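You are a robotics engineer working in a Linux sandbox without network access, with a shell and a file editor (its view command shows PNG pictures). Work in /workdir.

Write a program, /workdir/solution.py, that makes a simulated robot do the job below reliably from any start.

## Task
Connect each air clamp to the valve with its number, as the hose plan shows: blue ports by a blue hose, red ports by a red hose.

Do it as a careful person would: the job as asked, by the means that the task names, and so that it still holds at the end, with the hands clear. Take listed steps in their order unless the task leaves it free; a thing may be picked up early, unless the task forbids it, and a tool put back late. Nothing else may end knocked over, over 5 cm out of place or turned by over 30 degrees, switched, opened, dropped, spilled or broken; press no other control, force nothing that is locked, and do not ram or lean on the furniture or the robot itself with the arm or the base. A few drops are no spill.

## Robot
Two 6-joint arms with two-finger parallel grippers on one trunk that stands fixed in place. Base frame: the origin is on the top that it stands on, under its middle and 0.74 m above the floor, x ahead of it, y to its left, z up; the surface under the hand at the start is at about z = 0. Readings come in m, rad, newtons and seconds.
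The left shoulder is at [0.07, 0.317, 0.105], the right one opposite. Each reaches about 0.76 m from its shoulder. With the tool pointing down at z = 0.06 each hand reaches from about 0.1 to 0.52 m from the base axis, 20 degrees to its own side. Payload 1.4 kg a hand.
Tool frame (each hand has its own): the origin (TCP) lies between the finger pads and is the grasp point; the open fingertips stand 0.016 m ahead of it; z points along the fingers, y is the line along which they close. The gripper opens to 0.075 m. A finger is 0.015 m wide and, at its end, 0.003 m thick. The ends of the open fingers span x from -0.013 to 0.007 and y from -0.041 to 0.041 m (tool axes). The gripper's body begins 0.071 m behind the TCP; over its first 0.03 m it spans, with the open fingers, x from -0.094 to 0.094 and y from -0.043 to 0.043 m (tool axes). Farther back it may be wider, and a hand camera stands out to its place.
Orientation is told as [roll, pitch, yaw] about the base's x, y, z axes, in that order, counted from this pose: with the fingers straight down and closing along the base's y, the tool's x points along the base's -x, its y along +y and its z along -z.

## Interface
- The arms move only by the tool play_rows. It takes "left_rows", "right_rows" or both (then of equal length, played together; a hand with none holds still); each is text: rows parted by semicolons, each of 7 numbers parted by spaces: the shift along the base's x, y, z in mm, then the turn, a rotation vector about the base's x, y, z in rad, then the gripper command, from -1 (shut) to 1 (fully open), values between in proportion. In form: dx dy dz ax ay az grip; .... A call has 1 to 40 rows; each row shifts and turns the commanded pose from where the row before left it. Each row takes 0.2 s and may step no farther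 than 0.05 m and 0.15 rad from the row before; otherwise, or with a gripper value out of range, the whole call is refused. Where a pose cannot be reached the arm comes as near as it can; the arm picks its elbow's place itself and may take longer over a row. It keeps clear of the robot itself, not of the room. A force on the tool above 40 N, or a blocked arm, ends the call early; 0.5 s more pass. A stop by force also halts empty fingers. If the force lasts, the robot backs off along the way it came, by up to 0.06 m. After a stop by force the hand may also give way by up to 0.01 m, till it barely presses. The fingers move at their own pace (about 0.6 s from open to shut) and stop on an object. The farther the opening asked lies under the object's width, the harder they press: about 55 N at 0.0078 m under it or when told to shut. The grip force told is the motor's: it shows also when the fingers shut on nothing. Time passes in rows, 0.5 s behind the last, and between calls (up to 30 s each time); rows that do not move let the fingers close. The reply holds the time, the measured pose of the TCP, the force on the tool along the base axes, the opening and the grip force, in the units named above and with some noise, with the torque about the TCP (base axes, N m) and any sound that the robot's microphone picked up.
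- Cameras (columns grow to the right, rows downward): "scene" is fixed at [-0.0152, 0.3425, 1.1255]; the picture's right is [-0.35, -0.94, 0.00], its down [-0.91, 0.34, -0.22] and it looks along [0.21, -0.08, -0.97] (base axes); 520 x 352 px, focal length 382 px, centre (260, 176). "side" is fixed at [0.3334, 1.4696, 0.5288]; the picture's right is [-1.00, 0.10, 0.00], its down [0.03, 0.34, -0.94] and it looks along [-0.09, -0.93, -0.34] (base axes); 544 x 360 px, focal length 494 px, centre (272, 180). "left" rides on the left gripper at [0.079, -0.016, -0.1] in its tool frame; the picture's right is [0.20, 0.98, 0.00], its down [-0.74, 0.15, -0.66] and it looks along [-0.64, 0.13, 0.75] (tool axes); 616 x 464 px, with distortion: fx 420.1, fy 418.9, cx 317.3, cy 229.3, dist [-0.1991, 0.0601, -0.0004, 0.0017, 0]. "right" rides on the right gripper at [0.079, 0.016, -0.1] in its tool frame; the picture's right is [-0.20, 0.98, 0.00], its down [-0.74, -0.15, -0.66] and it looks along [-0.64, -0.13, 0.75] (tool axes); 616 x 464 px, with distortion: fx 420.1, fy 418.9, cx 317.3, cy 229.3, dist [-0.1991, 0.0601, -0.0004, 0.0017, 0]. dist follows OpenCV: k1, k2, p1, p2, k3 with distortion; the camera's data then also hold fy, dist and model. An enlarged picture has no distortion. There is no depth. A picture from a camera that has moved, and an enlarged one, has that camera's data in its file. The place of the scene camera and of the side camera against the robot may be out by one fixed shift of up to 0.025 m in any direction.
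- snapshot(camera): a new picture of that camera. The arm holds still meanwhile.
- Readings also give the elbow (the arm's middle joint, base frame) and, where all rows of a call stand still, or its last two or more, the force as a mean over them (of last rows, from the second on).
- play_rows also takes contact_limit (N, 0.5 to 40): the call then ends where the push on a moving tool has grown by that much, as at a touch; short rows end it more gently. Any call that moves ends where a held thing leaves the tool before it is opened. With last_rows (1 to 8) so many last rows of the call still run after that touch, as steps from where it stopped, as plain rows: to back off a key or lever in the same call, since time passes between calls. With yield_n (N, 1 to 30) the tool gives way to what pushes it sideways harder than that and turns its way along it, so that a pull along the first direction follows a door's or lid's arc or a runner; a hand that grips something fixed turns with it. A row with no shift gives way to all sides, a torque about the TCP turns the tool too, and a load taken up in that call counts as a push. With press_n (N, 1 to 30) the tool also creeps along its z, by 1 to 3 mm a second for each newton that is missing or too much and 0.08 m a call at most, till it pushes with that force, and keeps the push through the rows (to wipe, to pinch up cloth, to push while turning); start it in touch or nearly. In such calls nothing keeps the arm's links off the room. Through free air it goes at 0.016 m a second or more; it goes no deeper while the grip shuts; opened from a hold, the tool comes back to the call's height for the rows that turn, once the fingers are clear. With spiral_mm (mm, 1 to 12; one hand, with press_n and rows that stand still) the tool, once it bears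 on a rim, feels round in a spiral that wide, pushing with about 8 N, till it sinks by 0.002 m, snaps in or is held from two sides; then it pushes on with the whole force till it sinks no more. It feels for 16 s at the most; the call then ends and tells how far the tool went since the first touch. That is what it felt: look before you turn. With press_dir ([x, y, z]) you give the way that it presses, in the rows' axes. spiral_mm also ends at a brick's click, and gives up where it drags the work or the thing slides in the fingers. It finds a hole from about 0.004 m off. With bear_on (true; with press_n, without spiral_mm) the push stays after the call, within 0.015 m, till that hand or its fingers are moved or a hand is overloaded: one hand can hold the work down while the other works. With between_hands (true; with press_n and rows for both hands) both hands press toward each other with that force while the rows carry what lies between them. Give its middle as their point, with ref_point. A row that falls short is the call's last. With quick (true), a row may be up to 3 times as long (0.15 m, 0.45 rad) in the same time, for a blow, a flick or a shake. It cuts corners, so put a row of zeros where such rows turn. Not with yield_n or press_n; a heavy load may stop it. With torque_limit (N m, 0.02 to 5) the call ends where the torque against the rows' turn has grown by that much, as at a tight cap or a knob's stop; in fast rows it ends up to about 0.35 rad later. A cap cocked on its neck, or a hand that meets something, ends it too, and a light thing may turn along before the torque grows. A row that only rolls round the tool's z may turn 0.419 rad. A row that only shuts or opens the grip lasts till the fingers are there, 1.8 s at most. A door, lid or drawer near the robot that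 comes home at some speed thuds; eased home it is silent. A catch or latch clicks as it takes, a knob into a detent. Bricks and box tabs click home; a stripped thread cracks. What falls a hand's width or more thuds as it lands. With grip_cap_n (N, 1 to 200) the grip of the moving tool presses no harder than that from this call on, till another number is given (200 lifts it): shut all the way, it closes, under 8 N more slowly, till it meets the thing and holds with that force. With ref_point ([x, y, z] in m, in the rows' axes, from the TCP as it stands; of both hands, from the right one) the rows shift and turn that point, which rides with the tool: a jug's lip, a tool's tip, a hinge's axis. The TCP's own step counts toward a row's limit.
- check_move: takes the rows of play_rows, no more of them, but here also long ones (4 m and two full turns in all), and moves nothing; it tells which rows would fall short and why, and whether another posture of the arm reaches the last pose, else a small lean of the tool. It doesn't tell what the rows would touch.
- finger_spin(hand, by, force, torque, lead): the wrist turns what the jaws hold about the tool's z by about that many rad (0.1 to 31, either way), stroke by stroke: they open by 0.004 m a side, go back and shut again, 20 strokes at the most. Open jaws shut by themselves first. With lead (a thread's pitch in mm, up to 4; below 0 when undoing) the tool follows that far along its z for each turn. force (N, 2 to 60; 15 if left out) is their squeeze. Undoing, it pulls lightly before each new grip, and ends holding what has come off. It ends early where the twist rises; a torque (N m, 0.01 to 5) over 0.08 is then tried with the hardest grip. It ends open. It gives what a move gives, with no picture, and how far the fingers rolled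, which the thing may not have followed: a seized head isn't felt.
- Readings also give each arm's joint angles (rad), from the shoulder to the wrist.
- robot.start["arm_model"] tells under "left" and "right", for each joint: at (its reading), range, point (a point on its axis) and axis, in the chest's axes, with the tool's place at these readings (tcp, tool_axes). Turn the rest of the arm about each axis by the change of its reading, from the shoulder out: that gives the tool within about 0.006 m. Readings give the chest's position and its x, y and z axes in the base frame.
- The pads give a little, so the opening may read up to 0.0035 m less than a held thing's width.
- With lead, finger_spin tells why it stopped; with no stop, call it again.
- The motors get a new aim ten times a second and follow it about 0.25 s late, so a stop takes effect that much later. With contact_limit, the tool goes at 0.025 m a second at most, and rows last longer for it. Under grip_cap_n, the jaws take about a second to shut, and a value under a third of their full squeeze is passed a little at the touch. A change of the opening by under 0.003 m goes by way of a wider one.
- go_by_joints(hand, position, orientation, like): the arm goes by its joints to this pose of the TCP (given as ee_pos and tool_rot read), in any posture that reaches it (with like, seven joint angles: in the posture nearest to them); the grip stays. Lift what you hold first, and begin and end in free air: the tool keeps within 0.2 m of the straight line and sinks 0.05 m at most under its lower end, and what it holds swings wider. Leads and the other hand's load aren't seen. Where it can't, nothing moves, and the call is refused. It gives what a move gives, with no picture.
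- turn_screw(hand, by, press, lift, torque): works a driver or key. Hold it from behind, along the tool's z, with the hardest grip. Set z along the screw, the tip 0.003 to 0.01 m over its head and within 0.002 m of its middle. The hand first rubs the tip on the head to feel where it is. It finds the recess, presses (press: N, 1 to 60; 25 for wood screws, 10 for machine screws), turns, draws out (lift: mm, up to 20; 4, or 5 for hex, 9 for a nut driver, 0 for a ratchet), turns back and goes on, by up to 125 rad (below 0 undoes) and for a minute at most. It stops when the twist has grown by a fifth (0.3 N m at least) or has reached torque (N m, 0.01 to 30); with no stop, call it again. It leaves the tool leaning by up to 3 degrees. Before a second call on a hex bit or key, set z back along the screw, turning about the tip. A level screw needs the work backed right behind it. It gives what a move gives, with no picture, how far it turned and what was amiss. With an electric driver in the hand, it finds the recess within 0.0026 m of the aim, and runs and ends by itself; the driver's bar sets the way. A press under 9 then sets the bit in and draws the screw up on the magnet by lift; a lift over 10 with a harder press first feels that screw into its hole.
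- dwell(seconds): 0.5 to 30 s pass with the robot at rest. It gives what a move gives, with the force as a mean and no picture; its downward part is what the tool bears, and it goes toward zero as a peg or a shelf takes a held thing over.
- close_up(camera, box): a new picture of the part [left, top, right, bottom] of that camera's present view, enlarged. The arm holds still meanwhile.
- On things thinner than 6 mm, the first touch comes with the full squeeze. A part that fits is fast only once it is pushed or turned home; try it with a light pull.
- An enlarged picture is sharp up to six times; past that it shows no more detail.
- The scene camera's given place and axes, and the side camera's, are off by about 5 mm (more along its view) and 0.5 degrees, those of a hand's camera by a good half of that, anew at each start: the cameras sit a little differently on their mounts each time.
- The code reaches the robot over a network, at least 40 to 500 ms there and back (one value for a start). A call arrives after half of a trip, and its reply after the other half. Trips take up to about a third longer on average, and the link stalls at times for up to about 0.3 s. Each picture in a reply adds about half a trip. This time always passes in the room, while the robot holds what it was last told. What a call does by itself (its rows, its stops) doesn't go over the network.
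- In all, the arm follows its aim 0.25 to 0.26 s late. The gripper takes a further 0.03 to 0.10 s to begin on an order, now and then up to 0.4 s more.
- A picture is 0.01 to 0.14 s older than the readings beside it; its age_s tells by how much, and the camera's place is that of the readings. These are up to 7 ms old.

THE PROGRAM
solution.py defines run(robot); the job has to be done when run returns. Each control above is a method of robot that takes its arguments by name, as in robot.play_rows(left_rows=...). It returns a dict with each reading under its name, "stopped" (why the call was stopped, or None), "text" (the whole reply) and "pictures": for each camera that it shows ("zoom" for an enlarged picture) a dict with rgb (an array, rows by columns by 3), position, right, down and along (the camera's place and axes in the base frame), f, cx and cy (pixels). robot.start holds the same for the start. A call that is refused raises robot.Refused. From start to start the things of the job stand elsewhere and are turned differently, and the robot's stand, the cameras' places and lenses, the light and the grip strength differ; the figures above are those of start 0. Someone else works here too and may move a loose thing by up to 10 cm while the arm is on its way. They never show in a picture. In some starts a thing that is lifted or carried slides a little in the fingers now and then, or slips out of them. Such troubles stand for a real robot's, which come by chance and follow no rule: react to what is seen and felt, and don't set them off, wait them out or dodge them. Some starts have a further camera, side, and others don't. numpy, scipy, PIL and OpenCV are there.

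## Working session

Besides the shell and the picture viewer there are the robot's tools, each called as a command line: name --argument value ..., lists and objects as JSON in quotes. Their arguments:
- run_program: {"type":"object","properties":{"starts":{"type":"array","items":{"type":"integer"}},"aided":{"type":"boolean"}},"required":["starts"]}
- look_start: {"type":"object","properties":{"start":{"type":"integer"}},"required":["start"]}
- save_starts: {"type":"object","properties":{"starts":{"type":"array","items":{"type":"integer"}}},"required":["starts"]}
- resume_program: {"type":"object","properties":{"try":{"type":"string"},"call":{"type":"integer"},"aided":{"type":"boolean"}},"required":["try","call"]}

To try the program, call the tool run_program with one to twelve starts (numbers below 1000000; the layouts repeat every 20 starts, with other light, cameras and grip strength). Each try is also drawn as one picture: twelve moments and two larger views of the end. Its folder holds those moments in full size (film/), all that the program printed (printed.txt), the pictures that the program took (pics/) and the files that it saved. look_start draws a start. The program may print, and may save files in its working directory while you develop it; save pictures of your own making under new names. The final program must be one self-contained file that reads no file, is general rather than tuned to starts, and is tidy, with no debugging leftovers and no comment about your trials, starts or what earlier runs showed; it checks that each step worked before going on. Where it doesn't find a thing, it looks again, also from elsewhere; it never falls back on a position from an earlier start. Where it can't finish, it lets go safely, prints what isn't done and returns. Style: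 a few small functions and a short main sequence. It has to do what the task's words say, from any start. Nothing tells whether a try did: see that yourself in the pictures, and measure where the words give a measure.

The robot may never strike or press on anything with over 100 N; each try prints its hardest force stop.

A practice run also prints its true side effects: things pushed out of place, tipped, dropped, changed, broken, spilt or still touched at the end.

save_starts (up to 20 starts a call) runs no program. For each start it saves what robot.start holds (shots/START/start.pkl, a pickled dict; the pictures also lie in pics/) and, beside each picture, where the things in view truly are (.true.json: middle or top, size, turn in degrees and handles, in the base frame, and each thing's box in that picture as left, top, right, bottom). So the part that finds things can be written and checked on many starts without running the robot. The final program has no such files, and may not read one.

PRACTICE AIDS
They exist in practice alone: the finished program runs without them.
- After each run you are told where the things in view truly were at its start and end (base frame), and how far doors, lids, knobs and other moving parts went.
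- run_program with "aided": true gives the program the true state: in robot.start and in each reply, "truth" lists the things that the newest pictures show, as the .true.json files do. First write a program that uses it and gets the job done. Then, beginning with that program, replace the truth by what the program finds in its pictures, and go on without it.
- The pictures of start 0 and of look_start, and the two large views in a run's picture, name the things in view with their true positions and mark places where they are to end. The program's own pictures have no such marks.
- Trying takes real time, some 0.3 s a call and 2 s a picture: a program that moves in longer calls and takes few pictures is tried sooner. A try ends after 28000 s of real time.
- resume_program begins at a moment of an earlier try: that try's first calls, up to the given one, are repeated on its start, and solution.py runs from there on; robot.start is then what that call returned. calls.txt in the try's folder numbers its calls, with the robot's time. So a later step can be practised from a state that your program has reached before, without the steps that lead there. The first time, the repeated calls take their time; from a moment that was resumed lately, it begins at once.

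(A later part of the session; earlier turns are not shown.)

```bash
cd /workdir && cat build.sh && cat solution.py && wc -l src/* && cat src/a_core.py
```

```text
#!/bin/bash
# build.sh [final]
cd /workdir
cat src/*.py > prog.py
if [ "$1" = final ]; then grep -v '#D$' prog.py > solution.py
else (echo "import sys; sys.path.insert(0,'/workdir')"; echo "from ${1:-prog} import run") > solution.py; fi
python3 -c "import prog"
def run(robot):
    print("\n".join(l for l in robot.play_rows(left_rows="0 0 0 0 0 0 -1")["text"].split("\n") if l.startswith("stop")))
  364 src/a_core.py
  112 src/b_calib.py
  207 src/c_plugs.py
  508 src/d_steps.py
  139 src/z_main.py
 1330 total
"""Connects the four air clamps to their valves, with the left arm and its hand camera.

A lying plug is taken with the fingers leaning toward its tip. Leaning the other way, they hold it
upright and push it into its port till it clicks. Places are in the fixture's frame: the origin is on the
table under its middle, x points to the valves. Lengths are in metres, angles in radians.
"""
from collections import namedtuple
from functools import lru_cache

import cv2
import numpy as np
from scipy import ndimage
from scipy.optimize import least_squares
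from scipy.spatial.transform import Rotation
import dev  #D

X, Y, UP = np.eye(3)
DEG = np.pi / 180

# The fixture: its ports and its solids (x range, |y| range, top).
TOP = 0.044
PORTS = {}
for n, (clamp_x, clamp_side) in enumerate([(0.01, 1), (-0.09, 1), (-0.09, -1), (0.01, -1)], 1):
    for tone, valve_x, clamp_y in (("blue", 0.111, 0.127), ("red", 0.144, 0.16)):
        PORTS["valve", n, tone] = np.array([valve_x, (2.5 - n) * 0.064, TOP])
        PORTS["clamp", n, tone] = np.array([clamp_x, clamp_side * clamp_y, TOP])
SOLIDS = [(-0.15, 0.17, 0, 0.19, 0.012), (-0.135, 0.055, 0, 0.065, 0.032), (0.074, 0.158, 0, 0.12, TOP),
          (-0.019, 0.034, 0.073, 0.179, TOP), (-0.119, -0.065, 0.073, 0.179, TOP),
          (0.012, 0.028, 0.04, 0.097, 0.062), (-0.088, -0.072, 0.04, 0.097, 0.062)]

# A plug: half the length and the radius of its sleeve, the length and radius of its nut, its tip from the
# sleeve's middle, how deep that goes into a port, and the height of its axis when it lies.
SLEEVE, SLEEVE_R, NUT, NUT_R, TIP, DEPTH, REST = 0.01, 0.0066, 0.007, 0.0078, 0.03, 0.0125, 0.0075

# The hand, in tool axes: the middle of the pads, the open fingertips, and points on its hull.
PAD, CORNERS = np.array([0, 0, 0.01]), np.array([(x, y, 0.0157) for x in (-0.008, 0.007) for y in (-0.012, 0.012)])
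STIFFNESS = np.array([200, 180, 180, 14, 15, 15])
FINGERTIPS = np.array([[0.007, -0.0392, 0.0157], [0.007, 0.0392, 0.0157]])
HULL = np.array([np.linspace((x0, y * w0 + off, z0), (x1, y * w1 + off, z1), 5) for y in (-1, 0, 1) for x0, w0, z0, x1, w1, z1, off in [
    (-0.018, 0.007, 0, -0.094, 0.036, -0.05, 0), (0.007, 0.006, -0.005, 0.012, 0.029, -0.055, 0),
    (0.02, 0.043, -0.071, 0.035, 0.035, -0.19, 0), (-0.09, 0.043, -0.08, -0.04, 0.035, -0.19, 0),
    (0.04, 0.004, -0.12, 0.094, 0.011, -0.097, -0.016), (0.094, 0.011, -0.097, 0.11, 0.011, -0.11, -0.016)]]).reshape(-1, 3)
SPREAD = np.sign(HULL * Y) * (HULL[:, 2:] > -0.06)

# The robot's mast, in the base frame: the x of its foot, and how that changes with height.
MAST = 0.035, -0.33

# The ports in the order of work, and places on one side of the fixture at which to look for hoses.
ORDER = [(kind, n, colour) for n in (1, 2, 4, 3) for colour in ("red", "blue") for kind in ("clamp", "valve")]
LOOKOUTS = np.array([(0.02, 0.26), (0.15, 0.26), (-0.16, 0.22), (-0.05, 0.12), (0.12, 0.1), (0.2, 0.38), (0, 0.42), (-0.2, 0.36)])

# A hose is traced in strides; it is between these numbers of them long.
STRIDE, STRIDES = 0.008, (44, 56)

# The best heading of the hand at each port (degrees), and the level at which it comes there.
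HEADING = {"clamp": {1: 235, 2: 250, 3: 90, 4: 125}, "valve": {1: 225, 2: 190, 3: 170, 4: 135}}
LEVEL = {"clamp": 0.15, "valve": 0.2}
LEAN = 33 * DEG

# The seconds after which no new port is begun.
PATIENCE = 3600

PAINT, BRASS = False, True
Plug = namedtuple("Plug", "colour centre axis")


class Failed(Exception):
    """A step did not work."""


def unit(v):
    return v / np.linalg.norm(v, axis=-1, keepdims=True)


def dot(a, b):
    return (a * b).sum(-1)


def wrap(angle):
    return (angle + np.pi) % (2 * np.pi) - np.pi


def azimuth(v):
    return np.arctan2(v[..., 1], v[..., 0])


def turn(axis, angle=1.0):
    return Rotation.from_rotvec(np.asarray(angle)[..., None] * axis).as_matrix()


def attitude(heading, lean=0.0, tilt=0.0):
    """Tool axes with the camera's side toward heading, the fingers leaning that way and tilted across it."""
    heading, lean, tilt = np.broadcast_arrays(heading, lean, tilt)
    return turn(UP, heading - np.pi) @ turn(X, tilt) @ turn(Y, lean) @ np.diag([-1.0, 1, -1])


def height(points, margin=0.0):
    """How high the fixture and the hose plan behind it stand at these places."""
    x, y = points[..., 0], np.abs(points[..., 1])
    top = np.clip(1.3 * (x + margin - 0.18), 0, 0.23) * (y < 0.215 + margin)
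    for x0, x1, y0, y1, z in SOLIDS:
        top = np.maximum(top, z * ((x > x0 - margin) & (x < x1 + margin) & (y > y0 - margin) & (y < y1 + margin)))
    return top


@lru_cache(maxsize=2)
def relief(filled, margin):
    """A map of those heights and of the plugs that stand in the filled ports, in millimetre cells."""
    places = np.mgrid[-0.25:0.4:0.001, -0.25:0.25:0.001].transpose(1, 2, 0)
    plugs = [0.09 * (np.linalg.norm(places - PORTS[key][:2], axis=-1) < 0.006 + margin) for key in filled]
    return np.max([height(places, margin), *plugs], 0).T.astype(np.float32)


def clearance(p, R, filled, margin, opening):
    """The least height of the hand's hull over the fixture and its plugs."""
    hull = p[:, None] + (HULL + np.asarray(opening)[..., None, None] / 2 * SPREAD) @ R.transpose(0, 2, 1)
    return (hull[..., 2] - sample(relief(frozenset(filled), margin), np.round(1000 * hull[..., :2] + 250))).min(-1)


def sample(image, pixels, outside=0):
    return cv2.remap(image, pixels.astype(np.float32), None, cv2.INTER_LINEAR, borderValue=outside)


def reading(reply):
    return np.array(reply["left_ee_pos"]), Rotation.from_euler("xyz", reply["left_tool_rot"]).as_matrix() * [-1, 1, -1]


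class Chain:
    """Closed-form kinematics of the left arm, in the base frame."""

    def __init__(self, start):
        model, chest = start["arm_model"]["left"], np.array(start["chest position"])
        self.at, self.range, point, axis = (np.delete(model[k], 2, 0) for k in ("at", "range", "point", "axis"))
        self.point, self.axis = P, A = point + chest, unit(axis)
        self.tcp, self.R = model["tcp"] + chest, Rotation.from_matrix(np.transpose(model["tool_axes"])).as_matrix()
        wrist = P[4] + A[4] * dot(P[5] - P[4], A[4])
        self.wrist = (wrist - self.tcp) @ self.R
        self.link = dot(P[3] - wrist, A[4]), dot(P[3] - wrist, np.cross(A[4], A[3]))
        self.lengths = np.linalg.norm(P[2] - P[1]), np.linalg.norm(P[3] - P[2])
        self.zero = np.zeros(6)
        self.zero = self.at - self.joints(self.tcp, self.R)

    def joints(self, p, R):
        """Joint angles for tool poses."""
        wrist, x, z = p + R @ self.wrist, R[..., 0], R[..., 2]
        out = unit((wrist - self.point[0]) * [1, 1, 0])
        side = np.cross(UP, out)
        yaw_axis = unit(np.cross(z, side))
        forearm_end = wrist + self.link[0] * yaw_axis + self.link[1] * np.cross(yaw_axis, side)
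        r = dot(forearm_end - self.point[0], out) - np.linalg.norm((self.point[1] - self.point[0])[:2])
        h, (a, b) = forearm_end[..., 2] - self.point[1, 2], self.lengths
        elbow = np.arccos(np.clip((r * r + h * h - a * a - b * b) / (2 * a * b), -1, 1))
        upper = np.arctan2(r, h) - np.arctan2(b * np.sin(elbow), a + b * np.cos(elbow))
        return self.zero + np.stack([azimuth(out) * self.axis[0, 2], upper, elbow,
                                     np.arctan2(-yaw_axis[..., 2], dot(yaw_axis, out)) - upper - elbow,
                                     np.arcsin(dot(z, side).clip(-1, 1)),
                                     np.arctan2(dot(np.cross(z, yaw_axis), x), -dot(yaw_axis, x))], -1)

    def pose(self, q):
        p, R = self.tcp, self.R
        for i in range(5, -1, -1):
            T = turn(self.axis[i], q[..., i] - self.at[i])
            p, R = self.point[i] + (T @ (p - self.point[i])[..., None])[..., 0], T @ R
        return p, R


class View:
    """A picture of the hand camera, with the camera's place and axes."""

    def __init__(self, picture, eye, axes):
        self.picture, self.rgb, self.eye, self.axes = picture, picture["rgb"], eye, axes
        self.focal = np.array([picture["f"], picture.get("fy", picture["f"])])
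        self.centre = np.array([picture["cx"], picture["cy"]])

    def project(self, points):
        local = (points - self.eye) @ self.axes
        xy = (local[..., :2] / np.maximum(local[..., 2:], 1e-3)).clip(-2, 2)
        k1, k2, p1, p2 = self.picture.get("dist", np.zeros(4))[:4]
        r2, shear = dot(xy, xy)[..., None], np.array([p2, p1])
        return (xy * (1 + k1 * r2 + k2 * r2 * r2 + 2 * dot(xy, shear)[..., None]) + r2 * shear) * self.focal + self.centre

    def patch(self, middle, half, step, across=X, down=Y):
        """The picture laid on a square in space: its colours and the places that they belong to."""
        s = np.arange(-half, half + step / 2, step)
        places = middle + s[None, :, None] * across + s[:, None, None] * down
        return sample(self.rgb, self.project(places)), places

    def along_ray(self, point, z):
        """The place at height z that is seen in line with point."""
        return self.eye + (point - self.eye) * (z - self.eye[2]) / (point[2] - self.eye[2])


class Arm:
    """The left arm. Its errors are six joint offsets, its camera's turn and shift, and the fixture's place and turn."""

    def __init__(self, robot):
        self.robot, self.chain, self.errors, self.gain = robot, Chain(robot.start), np.zeros(16), np.ones(3, np.float32)
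        self.rings, self.tips, self.opening, self.held, self.filled, self.loose = [], None, 0.075, None, set(), []
        self.latched, self.raised, self.redone, self.clicked, self.snagged = set(), set(), [], False, False
        self.aim, self.dice = None, np.random.default_rng(0)
        self.unhidden = np.ones(robot.start["pictures"]["left"]["rgb"].shape[:2], np.float32)
        p, R = reading(robot.start)
        self.camera = camera = robot.start["pictures"]["left"]
        self.mount = (camera["position"] - p) @ R, R.T @ np.stack([camera[k] for k in ("right", "down", "along")], 1)
        self.note(robot.start)

    def note(self, reply):
        self.q, self.width, self.time = self.chain.joints(*reading(reply)), reply["left_gripper_width"], reply["time"]
        sounds = " ".join(line for line in reply["text"].split("\n") if "heard" in line)
        self.clicked, self.snagged = self.clicked or "snap" in sounds, self.snagged or "pop" in sounds
        return reply

    def pose(self, q=None, errors=None):
        """The tool's true place and axes."""
        q, errors = self.q if q is None else q, self.errors if errors is None else errors
        (p, R), T = self.chain.pose(q + errors[:6]), turn(UP, errors[15])
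        return (p - errors[12:15]) @ T, T.T @ R

    def joints(self, p, R):
        """Joint angles for true tool poses, and how far they keep from the joints' ends, full stretch, the arm's foot and the mast."""
        T, (low, high) = turn(UP, self.errors[15]), self.chain.range.T
        p, R = p @ T.T + self.errors[12:15], T @ R
        q = self.chain.joints(p, R) - self.errors[:6]
        aloof = [2 * (np.linalg.norm((part - post)[..., :2], axis=-1) - 0.105) for part in (p + R @ self.mount[0], p + R @ self.chain.wrist)
                 for post in (self.chain.point[0], (MAST[0] + MAST[1] * part[..., 2:]) * X)]
        return q, np.min([(q - low).min(-1), (high - q).min(-1), 0.5 * (q[..., 2] - 0.45), *aloof], 0)

    @property
    def shoulder(self):
        return (self.chain.point[0] - self.errors[12:15]) @ turn(UP, self.errors[15])

    def posture(self, p, R, level=0.0):
        """Joint angles for the pose, raised to the level, with the fingers leaning outward as little as the arm needs."""
        rise, lean = (v.ravel() for v in np.meshgrid(np.linspace(max(level - p[2], 0), 0, 6), np.arange(50) * DEG))
        side = np.cross(UP, unit((p - self.shoulder) * [1, 1, 0]))
        q, margin = self.joints(p + rise[:, None] * UP, turn(side, -lean) @ R)
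        return q[np.argmin(lean - 20 * rise + 20 * np.maximum(0.04 - margin, 0))]

    def lens(self, errors=None):
        """The camera's true place and axes on the tool."""
        errors = self.errors if errors is None else errors
        return self.mount[0] + errors[9:12], turn(errors[6:9]) @ self.mount[1]

    def view(self, picture, q=None, errors=None):
        (p, R), (eye, axes) = self.pose(q, errors), self.lens(errors)
        return View(picture, p + R @ eye, R @ axes)

    def look(self, points=None):
        """A new picture, enlarged round the points if there are any."""
        if points is None:
            reply = self.robot.snapshot(camera="left")
        else:
            size, pixels = np.array(self.camera["rgb"].shape[1::-1]), self.view(self.camera).project(points)
            half = size / 2 * np.clip((np.ptp(pixels, axis=0) / size).max(), 1 / 6, 1)
            middle = np.clip((pixels.max(0) + pixels.min(0)) / 2, half, size - half)
            reply = self.robot.close_up(camera="left", box=[int(v) for v in (*(middle - half), *(middle + half))])
        picture = reply["pictures"]["left" if points is None else "zoom"]
        dev.seen(self, reply)  #D
        return self.view(dict(picture, rgb=cv2.GaussianBlur(picture["rgb"] * self.gain, (0, 0), 0.8 if points is not None else 0.4)))

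    def play(self, rows, **options):
        grip = self.opening / 0.0375 - 1
        text = ";".join(" ".join(f"{v:.4f}" for v in (*row, grip)) for row in rows)
        reply = self.note(self.robot.play_rows(left_rows=text, **options))
        dev.played(self, rows, options, reply)  #D
        if reply["stopped"] or "out of reach" in reply["text"]:
            self.aim = None
        if self.held and self.width < NUT_R:
            self.held = None
            raise Failed("the plug slipped out of the fingers")
        return reply

    def grip(self, opening, **options):
        self.opening, self.held = opening, None if opening else self.held
        return self.play(np.zeros((1, 6)), **options)

    def follow(self, stops, step=0.04, pushing=False, **options):
        """Goes by the joints through these postures. The last one stays the aim if the tool is pushing toward it."""
        path, self.aim = [self.q if self.aim is None else self.aim], stops[-1] if pushing else None
        for q in stops:
            p, R = self.chain.pose(np.linspace(path[-1], q, 21))
            effort = max(np.linalg.norm(np.diff(p, axis=0), axis=1).max() / step,
                         Rotation.from_matrix(R[1:] @ R[:-1].transpose(0, 2, 1)).magnitude().max() / 0.14)
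            path += list(np.linspace(path[-1], q, int(20 * effort) + 2)[1:])
        p, R = self.chain.pose(np.array(path))
        rows = np.c_[np.diff(p, axis=0) * 1000, Rotation.from_matrix(R[1:] @ R[:-1].transpose(0, 2, 1)).as_rotvec()]
        for first in range(0, len(rows), 40):
            reply = self.play(rows[first:first + 40], **options)
            if reply["stopped"]:
                break
        dev.followed(self, path, reply, pushing or None)  #D
        return reply

    def move(self, p, R, **options):
        return self.follow([self.posture(p, R)], **options)

    def shift(self, by, **options):
        p, R = self.pose()
        return self.move(p + by, R, **options)

    def touch_down(self, p, R):
        """Lowers the tool to a little under the pose, till it bears on something near it."""
        for limit in (6, 9, 12):
            if not self.move(p - 0.008 * UP, R, contact_limit=limit)["stopped"] or self.pose()[0][2] < p[2] + 0.004:
                break

    def push(self, p, R, force, step=0.003):
        """Aims past the pose by as much as the soft joints give way under this force."""
        place, axes = self.pose(self.q + 1e-4 * np.eye(7, 6, -1))
        pads = place + axes @ PAD
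        return self.follow([self.joints(p, R)[0] + (pads[1:] - pads[0]) @ force / 1e-4 / STIFFNESS], step, pushing=True)

    def settle(self, p, R, **options):
        """Goes to the pose, again and again while the soft joints leave the tool short of it."""
        for _ in range(4):
            if self.move(p, R, step=0.01, **options)["stopped"]:
                raise Failed("the hand met something")
            if np.linalg.norm(self.pose()[0] - p) < 0.0012:
                break

    def travel(self, p, R, level=0.19):
        """Goes up to the level, across, and down to the pose. If it is held up, it tries again from a little aside."""
        start, axes = self.pose()
        for _ in range(3):
            stops = [self.posture(*self.pose(), level), self.posture(p, R, level), self.posture(p, R)]
            stopped = self.follow(stops, 0.04 if self.opening else 0.02)["stopped"]
            if not stopped and np.abs(self.q - stops[-1]).max() < 0.15:
                return
            self.snagged = self.snagged or bool(stopped)
            if not stopped:
                self.shift(0.05 * unit((self.pose()[0] - self.shoulder) * [1, 1, 0]) + 0.02 * UP, step=0.02)
            elif np.linalg.norm((self.pose()[0] - start)[:2]) < 0.08:
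                self.move(start + 0.015 * UP, axes, step=0.02)
                self.shift(0.04 * unit(self.dice.normal(size=3) * [1, 1, 0]) + 0.01 * UP, step=0.02)
            else:
                break
        raise Failed("the arm was stopped on its way")

    def strain(self, p, R, room=0.005, opening=0.014):
        """A cost for poses: small where arm and hand have room to spare, endless where they have none."""
        margin, (tight, wide) = self.joints(p, R)[1], (clearance(p, R, self.filled, beside, opening) > room for beside in (0.007, 0.013))
        return np.where((margin > 0.05) & tight, 0.02 / np.maximum(margin, 0.05) + 0.6 * ~wide, np.inf)

    def choose(self, p, R, cost, room=0.005, opening=0.014):
        """The cheapest of these poses that the arm can take with room round the hand, or None."""
        cost = cost + self.strain(p, R, room, opening)
        return (p[cost.argmin()], R[cost.argmin()]) if cost.min() < np.inf else None

    def look_at(self, points, distance, earlier=(), heading=None, lean=None):
        """Takes a picture of as many of the points as it can, from above and away from the earlier views, or with a wanted attitude."""
        headings, leans, tilts, rays, nearer = np.mgrid[0:360:15, -30:41:10, -30:31:15, -11:-20:-8, 0:4].reshape(5, -1)
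        headings, leans, tilts, rays = DEG * np.array([headings, leans, tilts, rays])
        R, (eye, axes) = attitude(headings, leans, tilts), self.lens()
        ways = (R @ axes @ np.c_[0 * rays, np.sin(rays), np.cos(rays)][..., None])[..., 0]
        eyes = (points.min(0) + points.max(0)) / 2 - (distance - 0.05 * nearer)[:, None] * ways
        p, shown = eyes - R @ eye, sample(self.unhidden, View(self.camera, eyes[:, None], R @ axes).project(points))
        cost = 2 * ways[:, 2] - 4 * shown.mean(1) - 0.5 * rays + 0.2 * nearer ** 2 + 100 * np.maximum(0.17 - p[:, 2], 0) * (heading is None)
        cost += 0.25 * np.abs(self.joints(p, R)[0] - self.q).max(1) + sum(1.5 * np.exp(-dot(eyes - view.eye, eyes - view.eye) / 0.1 ** 2) for view in earlier)
        if heading is not None:
            cost += 5 * (np.abs(wrap(headings - heading)) + np.abs(leans - lean) + np.abs(tilts) + nearer) + 100 * np.maximum(0.12 - p[:, 2], 0)
        pose = self.choose(p, R, cost, 0.04)
        if pose:
            self.travel(*pose)
        return self.look()
```

```bash
cd /workdir && cat src/d_steps.py
```

```text
def ball(centre, radius):
    return centre + radius * np.r_[np.eye(3), -np.eye(3)]


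def side_of(key):
    return np.sign(2.5 - key[1])


def other_end(key):
    return ("valve" if key[0] == "clamp" else "clamp", *key[1:])


def filled_alike(arm, colour, side):
    """How many of the four ports of this colour on this side are filled."""
    return sum(key[2] == colour and side_of(key) == side for key in arm.filled)


def seated(key):
    return Plug(key[2], PORTS[key] + (TIP - DEPTH) * UP, -UP)


def swivel(held):
    """The angle of a held plug against the fingers: positive with its tip on the camera's side."""
    return np.arctan2(held.axis[0], held.axis[2])


def tip_of(plug):
    return plug.centre + TIP * plug.axis


def loose_plugs(arm, view, middle, half, colour, least=0.63):
    """The plugs of this colour in the picture that stand in no port."""
    places = [seated(key).centre for key in arm.filled if key[2] == colour]
    return [plug for plug in spot_plugs(view, middle, half, colour, least)
            if all(np.linalg.norm(view.along_ray(plug.centre, place[2]) - place) > 0.012 for place in places)]


def area(middle, half_length, heights=(0,)):
    return np.array([middle * [1, 1, 0] + (x * half_length, y, z) for x in (-1, -0.5, 0, 0.5, 1) for y in (-0.05, 0, 0.05) for z in heights])


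def survey(arm, points, views, distance):
    """Adds a picture of the points to the views, and the loose plugs in it to those that the arm knows of."""
    views.append(arm.look_at(points + arm.dice.normal(0, 0.008, 3), distance, views))
    found = [plug for colour in ("blue", "red") for plug in loose_plugs(arm, views[-1], points.mean(0) * [1, 1, 0], 0.25, colour)]
    arm.loose += [plug for plug in found if all(apart(plug, other) > 0.006 for other in arm.loose)]
    dev.log("survey", " ".join("%s(%.0f,%.0f,%.0f)%.0f" % (p.colour[0], *(p.centre * 1000), np.degrees(azimuth(p.axis))) for p in found))  #D


def free_plug(arm, key):
    """A plug of a hose of the port's colour on the port's side: of the hose nearest to the middle, the one nearer to the valves."""
    side, views = side_of(key), []
    first = 0 if key[1] in (1, 4) else {"red": 0.15, "blue": -0.16}[key[2]]
    for x, y in sorted(LOOKOUTS, key=lambda place: np.hypot(place[0] - first, 2 * (place[1] - 0.26))):
        survey(arm, area(np.array([x, side * y, 0]), 0.1), views, 0.35)
        plugs = [plug for plug in arm.loose if plug.colour == key[2] and side * plug.centre[1] > -0.1 * (height(plug.centre) > 0)]
        if plugs:
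            nearest = min(plugs, key=lambda plug: abs(plug.centre[0]))
            return max(plugs, key=lambda plug: plug.centre[0] - (apart(plug, nearest) > 0.06) + 2 * bool(grasp_pose(arm, plug, fussy=True)))
    raise Failed("no plug was found for it")


def follow_hose(arm, plug, side):
    """Looks at a plug's hose from one place after another till it is traced to its other plug, or only one is left to be that.

    Gives its course, a cost for taking hold of it at each point, and that plug.
    """
    views, points = [], area(plug.centre + side * 0.05 * Y, 0.14, (0.01, 0.1))
    last = filled_alike(arm, plug.colour, side) == 3
    survey(arm, points, views, 0.36)
    for _ in range(5):
        survey(arm, points, views, 0.36 if len(views) < 4 else 0.3)
        course, sure, end = trace(arm, views, plug, 0 if last else 1.2 + 0.15 * len(views))
        left = [other for other in arm.loose if other.colour == plug.colour and side * other.centre[1] > -0.15]
        if last and len(left) == 1 and len(views) > 3 and not end:
            course, sure, end = *(values[::-1] for values in trace(arm, views, left[0])[:2]), left[0]
        if end and len(views) > 2:
            break
        if sure.mean() > 0.5:
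            near = [other.centre - 0.07 * other.axis for other in left if np.linalg.norm(course - other.centre, axis=1).min() < 0.15]
            points = np.array([*course[::4], course[-1], *near * (len(views) > 2)])
    return course, 10 * ~sure + 2 * crowding(arm, views, course) ** 2, end


def mixed_up(arm, key):
    """Whether the hoses from this port and from its partner are seen to run to loose plugs rather than to each other."""
    pair, views, votes = [seated(key), seated(other_end(key))], [], 0
    points = area(np.array([0.07, 0.19 * side_of(key), 0]), 0.1, (0.01, 0.1))
    arm.grip(0.075)
    arm.loose = list(pair)
    survey(arm, points, views, 0.36)
    while len(views) < 6 and -4 < votes < 3:
        survey(arm, points, views, 0.36)
        ends = [trace(arm, views, plug)[2] for plug in pair]
        votes += sum(1 if end is partner else -1 for end, partner in zip(ends, pair[::-1]) if end)
    dev.log("votes", key, len(views), votes)  #D
    return votes < -1


def seat(R):
    """How a plug that lies on the ground comes to sit between fingers that touch the ground beside it."""
    down = -R[..., 2, :]
    axis = unit(np.cross(Y, down))
    return Plug(None, UP * (((down @ CORNERS.T).max(-1) - REST) / down[..., 2])[..., None] + (0.0015 - 0.004 * down[..., :1].clip(max=0)) * axis, axis)


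def gap_for(skew):
    """How wide the fingers open for a plug that lies askew by this angle."""
    return 2 * SLEEVE_R / np.cos(skew) + 0.015 * np.tan(np.abs(skew)) + 0.008


def grasp_pose(arm, plug, loath=0.1, fussy=False):
    """A pose that takes the plug by its sleeve, as well in line with it and leaning as far toward its tip as the hand can."""
    skew, tilt = (20, 10) if fussy else (65, 30)
    skews, leans, tilts = DEG * np.mgrid[-skew:skew + 1:5, -47.5:33:5, -tilt:tilt + 1:10].reshape(3, -1)
    R, error = attitude(azimuth(plug.axis) + skews, leans, tilts), np.clip(plug.centre[2] - height(plug.centre) - REST, -0.005, 0.005) * UP
    p = plug.centre - error - np.einsum("nij,nj->ni", R, seat(R).centre) + 0.02 * np.sin(skews)[:, None] ** 2 * R[:, :, 0] * [1, 1, 0]
    cost = np.abs(skews) + 4 * skews ** 2 + 2 * np.abs(tilts) - 1.0 * leans + loath * Rotation.from_matrix(R @ arm.pose()[1].T).magnitude()
    pose = arm.choose(p, R, cost, opening=gap_for(skews))
    return pose and (pose[0] + error, pose[1])


def measure_lying(arm, plug):
    """Looks closely at a plug that lies in view."""
    view = arm.look(ball(plug.centre, 0.05))
    near = [other for other in loose_plugs(arm, view, plug.centre, 0.045, plug.colour, 0.45) if apart(other, plug) < 0.025]
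    dev.dump("lying", (view.picture, view.eye, view.axes, plug, dev.S["truth"], arm.errors))  #D
    guess = min(near, key=lambda other: apart(other, plug), default=plug)
    guesses = [guess._replace(axis=unit(guess.axis * [1, 1, 0] + slope * UP)) for slope in (0, -0.6, 0.4)]
    plug, support = fit_plug(view, guesses, plug_outline, lambda c, a: np.c_[(c - guess.centre) / [0.01, 0.01, 0.003], a[:, 2] / 0.15])
    dev.log("lying", plug.centre * 1000, plug.axis, support, len(near), dev.truth(arm, plug))  #D
    if support < 0.35 and not near:
        raise Failed("the plug is not where it was")
    return plug if support > 0.35 else guess


def measure_held(arm, points=np.zeros((0, 3)), felt=False):
    """Measures how the plug sits between the fingers, in a picture that also shows the points. It may be hidden if it was felt."""
    (p, R), (eye, axes), held = arm.pose(), arm.lens(), arm.held
    view, across = arm.look(np.r_[ball(p + R @ (held.centre + 0.005 * X), 0.03), points]), np.cross(Y, held.axis)
    dev.dump("held", (view.picture, *arm.lens(), held, dev.S["truth"], arm.errors, arm.pose()))  #D
    for slides, changes in (([0], (0, -20, 20)), ((-0.007, 0.007), (0, -25, 25))):
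        guesses = [Plug(held.colour, held.centre + slide * held.axis, turn(Y, change * DEG) @ held.axis) for slide in slides for change in changes]
        seen, support = fit_plug(View(view.picture, eye, axes), guesses, held_outline, lambda c, a: np.c_[
            (c - held.centre * [1, 0, 1]) / [0.005, 0.001, 0.005], (c - held.centre) @ across / 0.0005, a[:, 1] / 0.02])
        dev.log("held", seen.centre * 1000, "phi %.0f was %.0f" % (np.degrees(swivel(seen)), np.degrees(swivel(held))), "support", support, dev.truth(arm, seen, True))  #D
        if support > 0.3:
            arm.held = seen._replace(axis=held.axis if abs(swivel(seen) - swivel(held)) < 3 * DEG else seen.axis)
            return view
    if not felt:
        raise Failed("the plug is not seen between the fingers")


def take(arm, held, R):
    """Shuts the fingers on the plug that lies between them like held, lifts it and sees how it sits."""
    arm.grip(0, grip_cap_n=200)
    if not 0.011 < arm.width < 0.0165:
        raise Failed("the fingers did not close on the plug")
    arm.held = held
    arm.shift(0.04 * unit(UP - R[2, 1] * R[:, 1]), step=0.02)
    measure_held(arm)


def hover(arm, plug):
    """Brings the open fingers over a lying plug and looks at it. Gives the plug and the pose that takes it."""
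    pose, arm.opening = grasp_pose(arm, plug), 0.036
    for looks in range(3):
        if not pose:
            break
        p, R = pose
        above = p + (0.035 + 0.5 * (height(p, 0.035) - height(p))) * unit(UP - R[2, 1] * R[:, 1])
        arm.travel(above, R, level=0.1 if looks else 0.19)
        plug = measure_lying(arm, plug)
        pose = grasp_pose(arm, plug, 1.5)
        if pose and np.linalg.norm(pose[0] - p) < 0.025 and Rotation.from_matrix(pose[1] @ R.T).magnitude() < 16 * DEG:
            return plug, *pose
    raise Failed("the plug is out of reach")


def pick(arm, plug):
    """Takes a lying plug by its sleeve and lifts it. One that lies against an edge or another plug is first drawn away from it."""
    plug, p, R = hover(arm, plug)
    skew, across = np.arcsin(abs(plug.axis @ R[:, 1])), unit(R[:, 1] * [1, 1, 0])
    arm.grip(min(gap_for(skew), 0.075))
    arm.settle(p + 0.017 * unit(UP - R[2, 1] * R[:, 1]), R, contact_limit=15)
    arm.touch_down(p, R)
    dev.log("touch", (arm.pose()[0] - p) * 1000, arm.pose()[0][2] * 1000, "skew %.0f lean %.0f tilt %.0f" % (np.degrees(skew), *np.degrees(np.arcsin(R[2, :2]))))  #D
    edges = [max([height(finger, 0.006)] + [0.013 for other in arm.loose if np.linalg.norm(other.centre - finger) < 0.013])
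             for finger in (plug.centre + way * arm.opening / 2 * across for way in (1, -1))]
    if edges[0] != edges[1] and (arm.opening + 0.003) * abs(R[2, 1]) < 0.011:
        away = np.sign(edges[1] - edges[0]) * across
        arm.shift(0.012 * away - 0.002 * UP, step=0.004)
        p = p + 0.014 * away
        arm.touch_down(p, R)
        dev.log("raked", (arm.pose()[0] - p) * 1000)  #D
    if abs(R[2, 1]) > 0.1:
        arm.push(arm.pose()[0], R, -4 * UP, step=0.01)
    if arm.pose()[0][2] > p[2] + 0.007:
        raise Failed("a finger could not get down beside the plug")
    take(arm, seat(R)._replace(colour=plug.colour), R)


def well_held(arm):
    """Whether the plug is nearly enough in line with the fingers to be pushed into a port."""
    if swivel(arm.held) < 35 * DEG or not -0.004 < (arm.held.centre - PAD) @ arm.held.axis < 0.011:
        raise Failed("the plug does not sit well between the fingers")
    return swivel(arm.held) < 76 * DEG


def swivelled(held, axis):
    """The held plug after it has turned between the pads to this axis."""
    return held._replace(centre=held.centre + (PAD - held.centre) @ held.axis * (held.axis - axis), axis=axis)


def table_spots(arm, key):
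    """Places and headings for a plug on the port's side of the table, with a cost for what is in the way there."""
    x, y, headings = np.mgrid[-0.2:0.15:0.02, 0.23:0.36:0.02, 0:2 * np.pi:10 * DEG].reshape(3, -1)
    spots, ways = np.c_[x, side_of(key) * y, np.full(len(x), REST)], turn(UP, headings) @ X
    cost = 100 * (height(spots + 0.02 * ways, 0.015) + height(spots - 0.02 * ways, 0.015))
    for other in arm.loose:
        cost += sum(weight * np.maximum(0.045 - np.linalg.norm(spots - back * ways - other.centre, axis=1), 0) for back, weight in ((0, 150), (0.05, 40)))
    if other_end(key) in arm.filled:
        cost += 50 * np.maximum(np.linalg.norm(spots - PORTS[other_end(key)], axis=1) - 0.26, 0)
    return spots, headings, cost


def tow(arm, key, course, risk):
    """Takes a hose a little behind its loose plug, where its course begins, and lays that end out on the open table."""
    steps, backs, leans, tilts = np.mgrid[4:len(course) - 18, 0:2, -30:31:15, -15:16:15].reshape(4, -1)
    points, ways = course[steps], unit(course[steps - 2] - course[steps + 2])
    points[:, 2] = np.maximum(points[:, 2], height(points) + REST)
    R = attitude(azimuth(ways) + np.pi * backs, leans * DEG, tilts * DEG)
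    p, edge = points - R @ PAD, height(points, 0.012) - points[:, 2]
    cost = 0.1 * np.abs(steps - 7) + np.abs(ways[:, 2]) + DEG * (np.abs(leans) + 2 * np.abs(tilts)) + risk[steps] + arm.dice.normal(0, 0.1, len(p))
    cost += 30 * np.maximum(height(points, 0.016) - points[:, 2], 0) + 3 * (edge > 0.002) + 7 * (edge > 0.01) + arm.strain(p, R, opening=0.028)
    if cost.min() > 10:
        raise Failed("its hose is out of reach")
    step, p, R, way = (values[cost.argmin()] for values in (steps, p, R, ways))
    dev.log("tow", step, course[0] * 1000, "at", p * 1000, "way %.0f slope %.2f" % (np.degrees(azimuth(way)), way[2]), "h%.0f b%.0f" % (np.degrees(azimuth(R[:, 0])), leans[cost.argmin()]), cost.min())  #D
    arm.opening = 0.028
    arm.travel(p + 0.04 * UP, R)
    arm.settle(p + 0.025 * UP, R, contact_limit=15)
    dev.save("tow", arm.look().rgb)  #D
    arm.touch_down(p, R)
    arm.grip(0, grip_cap_n=6)
    dev.log("hose width", arm.width * 1000, (arm.pose()[0] - p) * 1000)  #D
    if arm.width < 0.001:
        raise Failed("the fingers did not close on the hose")
    spots, headings, cost = table_spots(arm, key)
    turns = wrap(headings - azimuth(way))
    targets, axes = spots - STRIDE * step * turn(UP, headings) @ X + 0.008 * UP, turn(UP, turns) @ R
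    goal = np.array([-0.06, side_of(key) * 0.27, 0]) + arm.dice.normal(0, 0.015, 3)
    cost += 12 * np.linalg.norm(spots - goal, axis=1) + np.abs(wrap(headings + side_of(key) * 120 * DEG)) + 10 * (np.abs(turns) > 110 * DEG)
    cost += 100 * np.maximum(np.linalg.norm(targets - course[-1], axis=1) - STRIDE * (len(course) - step - 10), 0)
    pose = arm.choose(targets - axes @ PAD, axes, cost)
    if pose:
        dev.log("tow to", pose[0] * 1000, "h%.0f" % np.degrees(azimuth(pose[1][:, 0])))  #D
        arm.travel(*pose, level=0.06 + min(STRIDE * step, 0.08))
        dev.save("towed", arm.look().rgb)  #D
        dev.log("hose width", arm.width * 1000)  #D
    let_go(arm, key)


def lay(arm, key, stray=0.0):
    """Lays the held plug flat on a free spot of the table where the hand can lean over it. Gives the hand's attitude."""
    held, (here, axes), (spots, headings, cost) = arm.held, arm.pose(), table_spots(arm, key)
    flat, leaning = attitude(headings, np.clip(90 * DEG - swivel(held), -40 * DEG, LEAN)), attitude(headings, LEAN)
    heading = azimuth(axes @ held.axis) + arm.dice.normal(0, 15 * stray)
    cost += 12 * np.linalg.norm(spots - here - arm.dice.normal(0, stray, 3), axis=1) + np.abs(wrap(headings - heading))
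    cost += 40 * np.maximum(-0.08 - spots[:, 0], 0) * (key[1] in (1, 4))
    pose = arm.choose(spots - flat @ held.centre + 0.003 * UP, flat, cost + arm.strain(spots - leaning @ seat(leaning[0]).centre, leaning))
    if not pose:
        raise Failed("there is no room to set the plug down")
    p, R = pose
    arm.travel(p + 0.017 * UP, R, level=0.07 if abs(here[1]) > 0.2 else 0.18)
    for aside in (0.02, 0.02, 0):
        arm.touch_down(p - 0.003 * UP, R)
        dev.log("set down", p * 1000, "h%.0f" % np.degrees(azimuth(R[:, 0])), (arm.pose()[0] - p) * 1000)  #D
        if arm.pose()[0][2] < p[2] + 0.006 or not aside:
            return R
        arm.move(p + 0.02 * UP, R, step=0.01)
        p = p + aside * unit(np.sign(R[0, 1]) * R[:, 1] + 0.3 * side_of(key) * Y)
        arm.move(p + 0.017 * UP, R, step=0.01)


def reseat(arm, key, stray, anew):
    """Brings the plug more in line with the fingers: they loosen and lean over while it lies on the table, and may take it anew."""
    flat = lay(arm, key, stray)
    attitudes = attitude(azimuth(flat[:, 0]), np.linspace(np.arcsin(flat[2, 0]), LEAN, 6))
    spot, R = arm.pose()[0] + flat @ seat(flat).centre, attitudes[-1]
    held = seat(R)._replace(colour=key[2])
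    arm.grip(0, grip_cap_n=8)
    arm.follow([arm.posture(spot - A @ seat(A).centre, A) for A in attitudes])
    arm.touch_down(spot - R @ held.centre - 0.002 * UP, R)
    dev.log("rolled", anew)  #D
    for opening, lift in ((0.019, 0.002), (0.028, 0.012)) if anew else ():
        arm.grip(opening)
        here = arm.pose()[0]
        p = measure_lying(arm, Plug(key[2], here + R @ (held.centre + 0.003 * held.axis), R @ held.axis)).centre - R @ held.centre
        dev.log("reseat", (p - here) @ attitude(azimuth(R[:, 0])) * [1000, 1000, -1000])  #D
        arm.follow([arm.posture(here + lift * UP, R), arm.posture(p + 0.003 * UP, R)], step=0.004)
        arm.touch_down(p - 0.002 * UP, R)
        if (p - here) @ R @ held.axis < 0.005:
            break
    take(arm, held, R)


def downward(R, slope):
    """A step down that also goes to the camera's side by slope."""
    return slope * unit(R[..., 0] * [1, 1, 0]) - UP


def tilt_of(held, R):
    return swivel(held) + np.arcsin(R[2, 0])


def port_attitude(arm, key, held, shunned):
    """The hand's attitude at a port: leaning so that the held plug stands as upright as there is room for."""
    headings, leans = DEG * np.mgrid[0:360:5, 20:61:2.5].reshape(2, -1)
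    R, tilts = attitude(headings, -leans), swivel(held) - leans
    p = PORTS[key] - DEPTH * UP - np.einsum("nij,nj->ni", R, tip_of(swivelled(held, -R[..., 2, :])))
    cost = 4 * np.abs(tilts - 4 * DEG) + 0.7 * np.abs(wrap(headings - HEADING[key[0]][key[1]] * DEG))
    cost += sum(2 * np.exp(-(wrap(headings - heading) / 0.4) ** 2) for heading in shunned)
    pose = arm.choose(p, R, np.where(arm.joints(p - 0.05 * R[:, :, 2], R)[1] > 0.03, cost, np.inf), 0.008)
    if not pose:
        raise Failed("the port is out of reach")
    return pose[1]


def standing(arm, key):
    """The plug that stands in this port, whether it is home (by its click, if it is hidden), and how clearly it is seen."""
    view = arm.look(ball(PORTS[key] + 0.015 * UP, 0.03))
    port = fit_ring(view, key)[0]
    home = port + (TIP - DEPTH) * UP
    guesses = [Plug(key[2], home + rise * UP, -UP) for rise in (0, 0.006)]
    plug, support = fit_plug(view, guesses, held_outline if arm.held else plug_outline, lambda c, a: np.c_[(c - home) / [0.001, 0.001, 0.01], a[:, :2] / 0.07])
    dev.log("gap" if arm.held else "standing", key, (plug.centre - home) * 1000, support)  #D
    down = plug.centre[2] - home[2] < 0.0014 + 0.0005 * arm.redone.count(key) * (key in arm.latched)
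    return plug, down if support > 0.4 else key in arm.latched, support


def straighten(arm, R):
    """Swivels the plug, whose tip is caught in the port, upright between the loosened fingers."""
    held = swivelled(arm.held, -R[..., 2, :])
    p = arm.pose()[0] + R @ (tip_of(arm.held) - tip_of(held))
    arm.grip(0, grip_cap_n=15)
    arm.push(p, R, 8 * downward(R, 0.9))
    dev.log("pivot", (arm.pose()[0] - p) @ attitude(azimuth(R[:, 0])) * [1000, 1000, -1000])  #D
    arm.grip(0, grip_cap_n=200)
    arm.push(arm.pose()[0], R, 8 * downward(R, 0.2))
    arm.held = held
    measure_held(arm)


def enter(arm, port, R):
    """Sets the plug's tip onto the port, presses lightly and stands the plug upright. Tells whether it went in."""
    p, slope = port - R @ tip_of(arm.held), np.tan(tilt_of(arm.held, R))
    arm.settle(p - 0.006 * downward(R, 0.12), R)
    arm.clicked = False
    arm.off = lambda: (arm.pose()[0] + R @ tip_of(arm.held) - port) @ attitude(azimuth(R[:, 0])) * [1000, 1000, -1000]  #D
    dev.log("before", arm.off(), "tilt %.0f" % np.degrees(np.arccos(-(R @ arm.held.axis)[2])), "soft", 15)  #D
    arm.push(p + 0.002 * downward(R, 0.12), R, 0 * UP)
    dev.log("near", arm.off())  #D
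    arm.push(arm.pose()[0], R, 5 * downward(R, 0.12))
    dev.log("caught", arm.off())  #D
    arm.push(arm.pose()[0], R, 8 * downward(R, slope), step=0.005)
    dev.log("press 9", arm.off())  #D
    for _ in range(2):
        if tilt_of(arm.held, R) > 10 * DEG:
            straighten(arm, R)
            dev.log("straight", arm.off())  #D
    return (arm.pose()[0] + R @ tip_of(arm.held))[2] < port[2] - 0.0055 and tilt_of(arm.held, R) < 15 * DEG


def press_home(arm, key, R):
    """Pushes the entered plug home, harder and rocking it if it binds. Tells whether it clicked or is seen to be home."""
    tip = tip_of(arm.held)
    place = (arm.pose()[0] + R @ tip) * [1, 1, 0] + (TOP - DEPTH) * UP
    for force, rock, sway in ((16, 0, 0), (21, 0, 0), (24, -2, 0), (24, 2, 3), (24, 1, -3)):
        A = R @ turn(Y, rock * DEG) @ turn(np.cross(Y, arm.held.axis), sway * DEG)
        stopped = arm.push(place - A @ tip, A, force * downward(R, 0.2), step=0.005)["stopped"]
        dev.log("press", force, rock, sway, arm.off(), arm.clicked)  #D
        if stopped or arm.clicked or (arm.pose()[0] + A @ tip)[2] > TOP - 0.01:
            break
    if not stopped:
        arm.push(place - A @ tip, A, -2 * UP, step=0.02)
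    if not arm.clicked:
        return standing(arm, key)[1]
    arm.clicked = False
    arm.latched.add(key)
    return True


def draw_out(arm, key, R):
    """Lifts the held plug out of the port again."""
    arm.push(arm.pose()[0], R, 0 * UP, step=0.02)
    arm.shift(0.025 * UP, step=0.01)
    if key in arm.latched:
        arm.latched.remove(key)
        arm.redone.append(key)
        arm.shift(0.015 * UP, step=0.01)
        dev.log("DRAWN", key)  #D
    measure_held(arm)


def back_off(arm, R):
    arm.grip(0.026, grip_cap_n=200)
    arm.shift(-0.05 * R[:, 2], step=0.02)


def withdraw(arm, R):
    """Draws the fingers back along their length, out from under any hose that has sunk onto them."""
    lengths = np.linspace(0, 0.14, 8)
    pose = arm.choose(arm.pose()[0] - lengths[:, None] * R[:, 2], np.array([R] * 8), -20 * lengths)
    if pose:
        arm.move(*pose, step=0.025)


def face(arm, key, shunned):
    """Brings the open fingers just behind the place where a plug stands in this port. Gives the hand's attitude."""
    R = port_attitude(arm, key, Plug(key[2], PAD, turn(Y, 50 * DEG) @ UP), shunned)
    arm.opening = 0.026
    arm.travel(seated(key).centre - R @ (PAD + 0.055 * UP), R, level=LEVEL[key[0]])
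    return R


def retake(arm, key, R, plug, support):
    """Shuts the fingers on the plug that stands in this port."""
    held = Plug(key[2], PAD - 0.005 * R[2] + 0.002 * np.cross(Y, R[2]), -R[2])
    arm.settle((plug.centre if support > 0.2 else seated(key).centre + 0.002 * UP) - R @ held.centre, R, contact_limit=15)
    arm.grip(0)
    arm.held = held
    measure_held(arm, felt=0.011 < arm.width < 0.0165)


def confirm(arm, key, R):
    """Looks from just behind it whether a plug is home, and tells. One that stands high is taken again and pressed."""
    for again in (arm.redone.count(key) < 2, False):
        plug, home, support = standing(arm, key)
        if key not in arm.raised and (home or support < 0.3):
            withdraw(arm, R)
            return home
        arm.raised.discard(key)
        retake(arm, key, R, plug, support)
        if not (again and press_home(arm, key, R)):
            return False
        back_off(arm, R)


def recheck(arm, key):
    """Sees to a plug that may stand in the port: it is pressed home or else drawn out. Tells whether one is home there."""
    R = face(arm, key, [] if key in arm.raised else [HEADING[key[0]][key[1]] * DEG + arm.dice.normal(0, 0.3)])
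    home = confirm(arm, key, R)
    if arm.held:
        draw_out(arm, key, R)
    return home


def unplug(arm, key):
    arm.filled.remove(key)
    R = face(arm, key, [])
    plug, _, support = standing(arm, key)
    retake(arm, key, R, plug, support)
    draw_out(arm, key, R)


def plug_in(arm, key, port, R):
    """Pushes the held plug into the port seen at this place and lets go. Tells how far it got."""
    try:
        if not enter(arm, port, R):
            return "missed"
        if not press_home(arm, key, R):
            return "stuck"
    except Failed:
        if arm.held:
            raise
    back_off(arm, R)
    return "home" if confirm(arm, key, R) else "stuck"


def insert(arm, key):
    """Brings the held plug to its port and plugs it in, from another side where that fails. Tells whether its hold was good enough."""
    shunned, blind, R, sweep = [], 0, None, 0.04
    for ahead, aside in ((1, 0), (0, 0), (1, 1.5), (1, 0), (1, -1.5), (1, 0), (-1.5, 0), (3, 0)):
        if not well_held(arm):
            return False
        before, R = R, port_attitude(arm, key, arm.held, shunned)
        p = PORTS[key] + 0.014 * UP - R @ tip_of(arm.held)
        if before is None or abs(wrap(azimuth(R[:, 0]) - azimuth(before[:, 0]))) > 0.3:
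            arm.travel(p - sweep * R[:, 2] + (0.04 - sweep) * UP, R, level=LEVEL[key[0]])
        arm.settle(p, R)
        port, sight = fit_ring(measure_held(arm, ball(PORTS[key], 0.02)), key)
        dev.log("ring", key, "h%.0f b%.0f" % (np.degrees(azimuth(R[:, 0])), np.degrees(np.arcsin(R[2, 0]))), (port - PORTS[key]) * 1000, sight)  #D
        if sight < 0.4 and blind < 2:
            shunned, blind = [*shunned, azimuth(R[:, 0])], blind + 1
        elif well_held(arm):
            outcome = plug_in(arm, key, (port if sight > 0.25 else PORTS[key]) + turn(UP, azimuth(R[:, 0])) @ [ahead, aside, 0] / 1000, R)
            if outcome == "home":
                return True
            dev.log("MISSED", outcome)  #D
            if not arm.held:
                break
            draw_out(arm, key, R)
            if outcome == "stuck" or aside:
                shunned, R, sweep = [*shunned, azimuth(R[:, 0])], None, 0.02 - sweep
    raise Failed("the plug did not click in")
```

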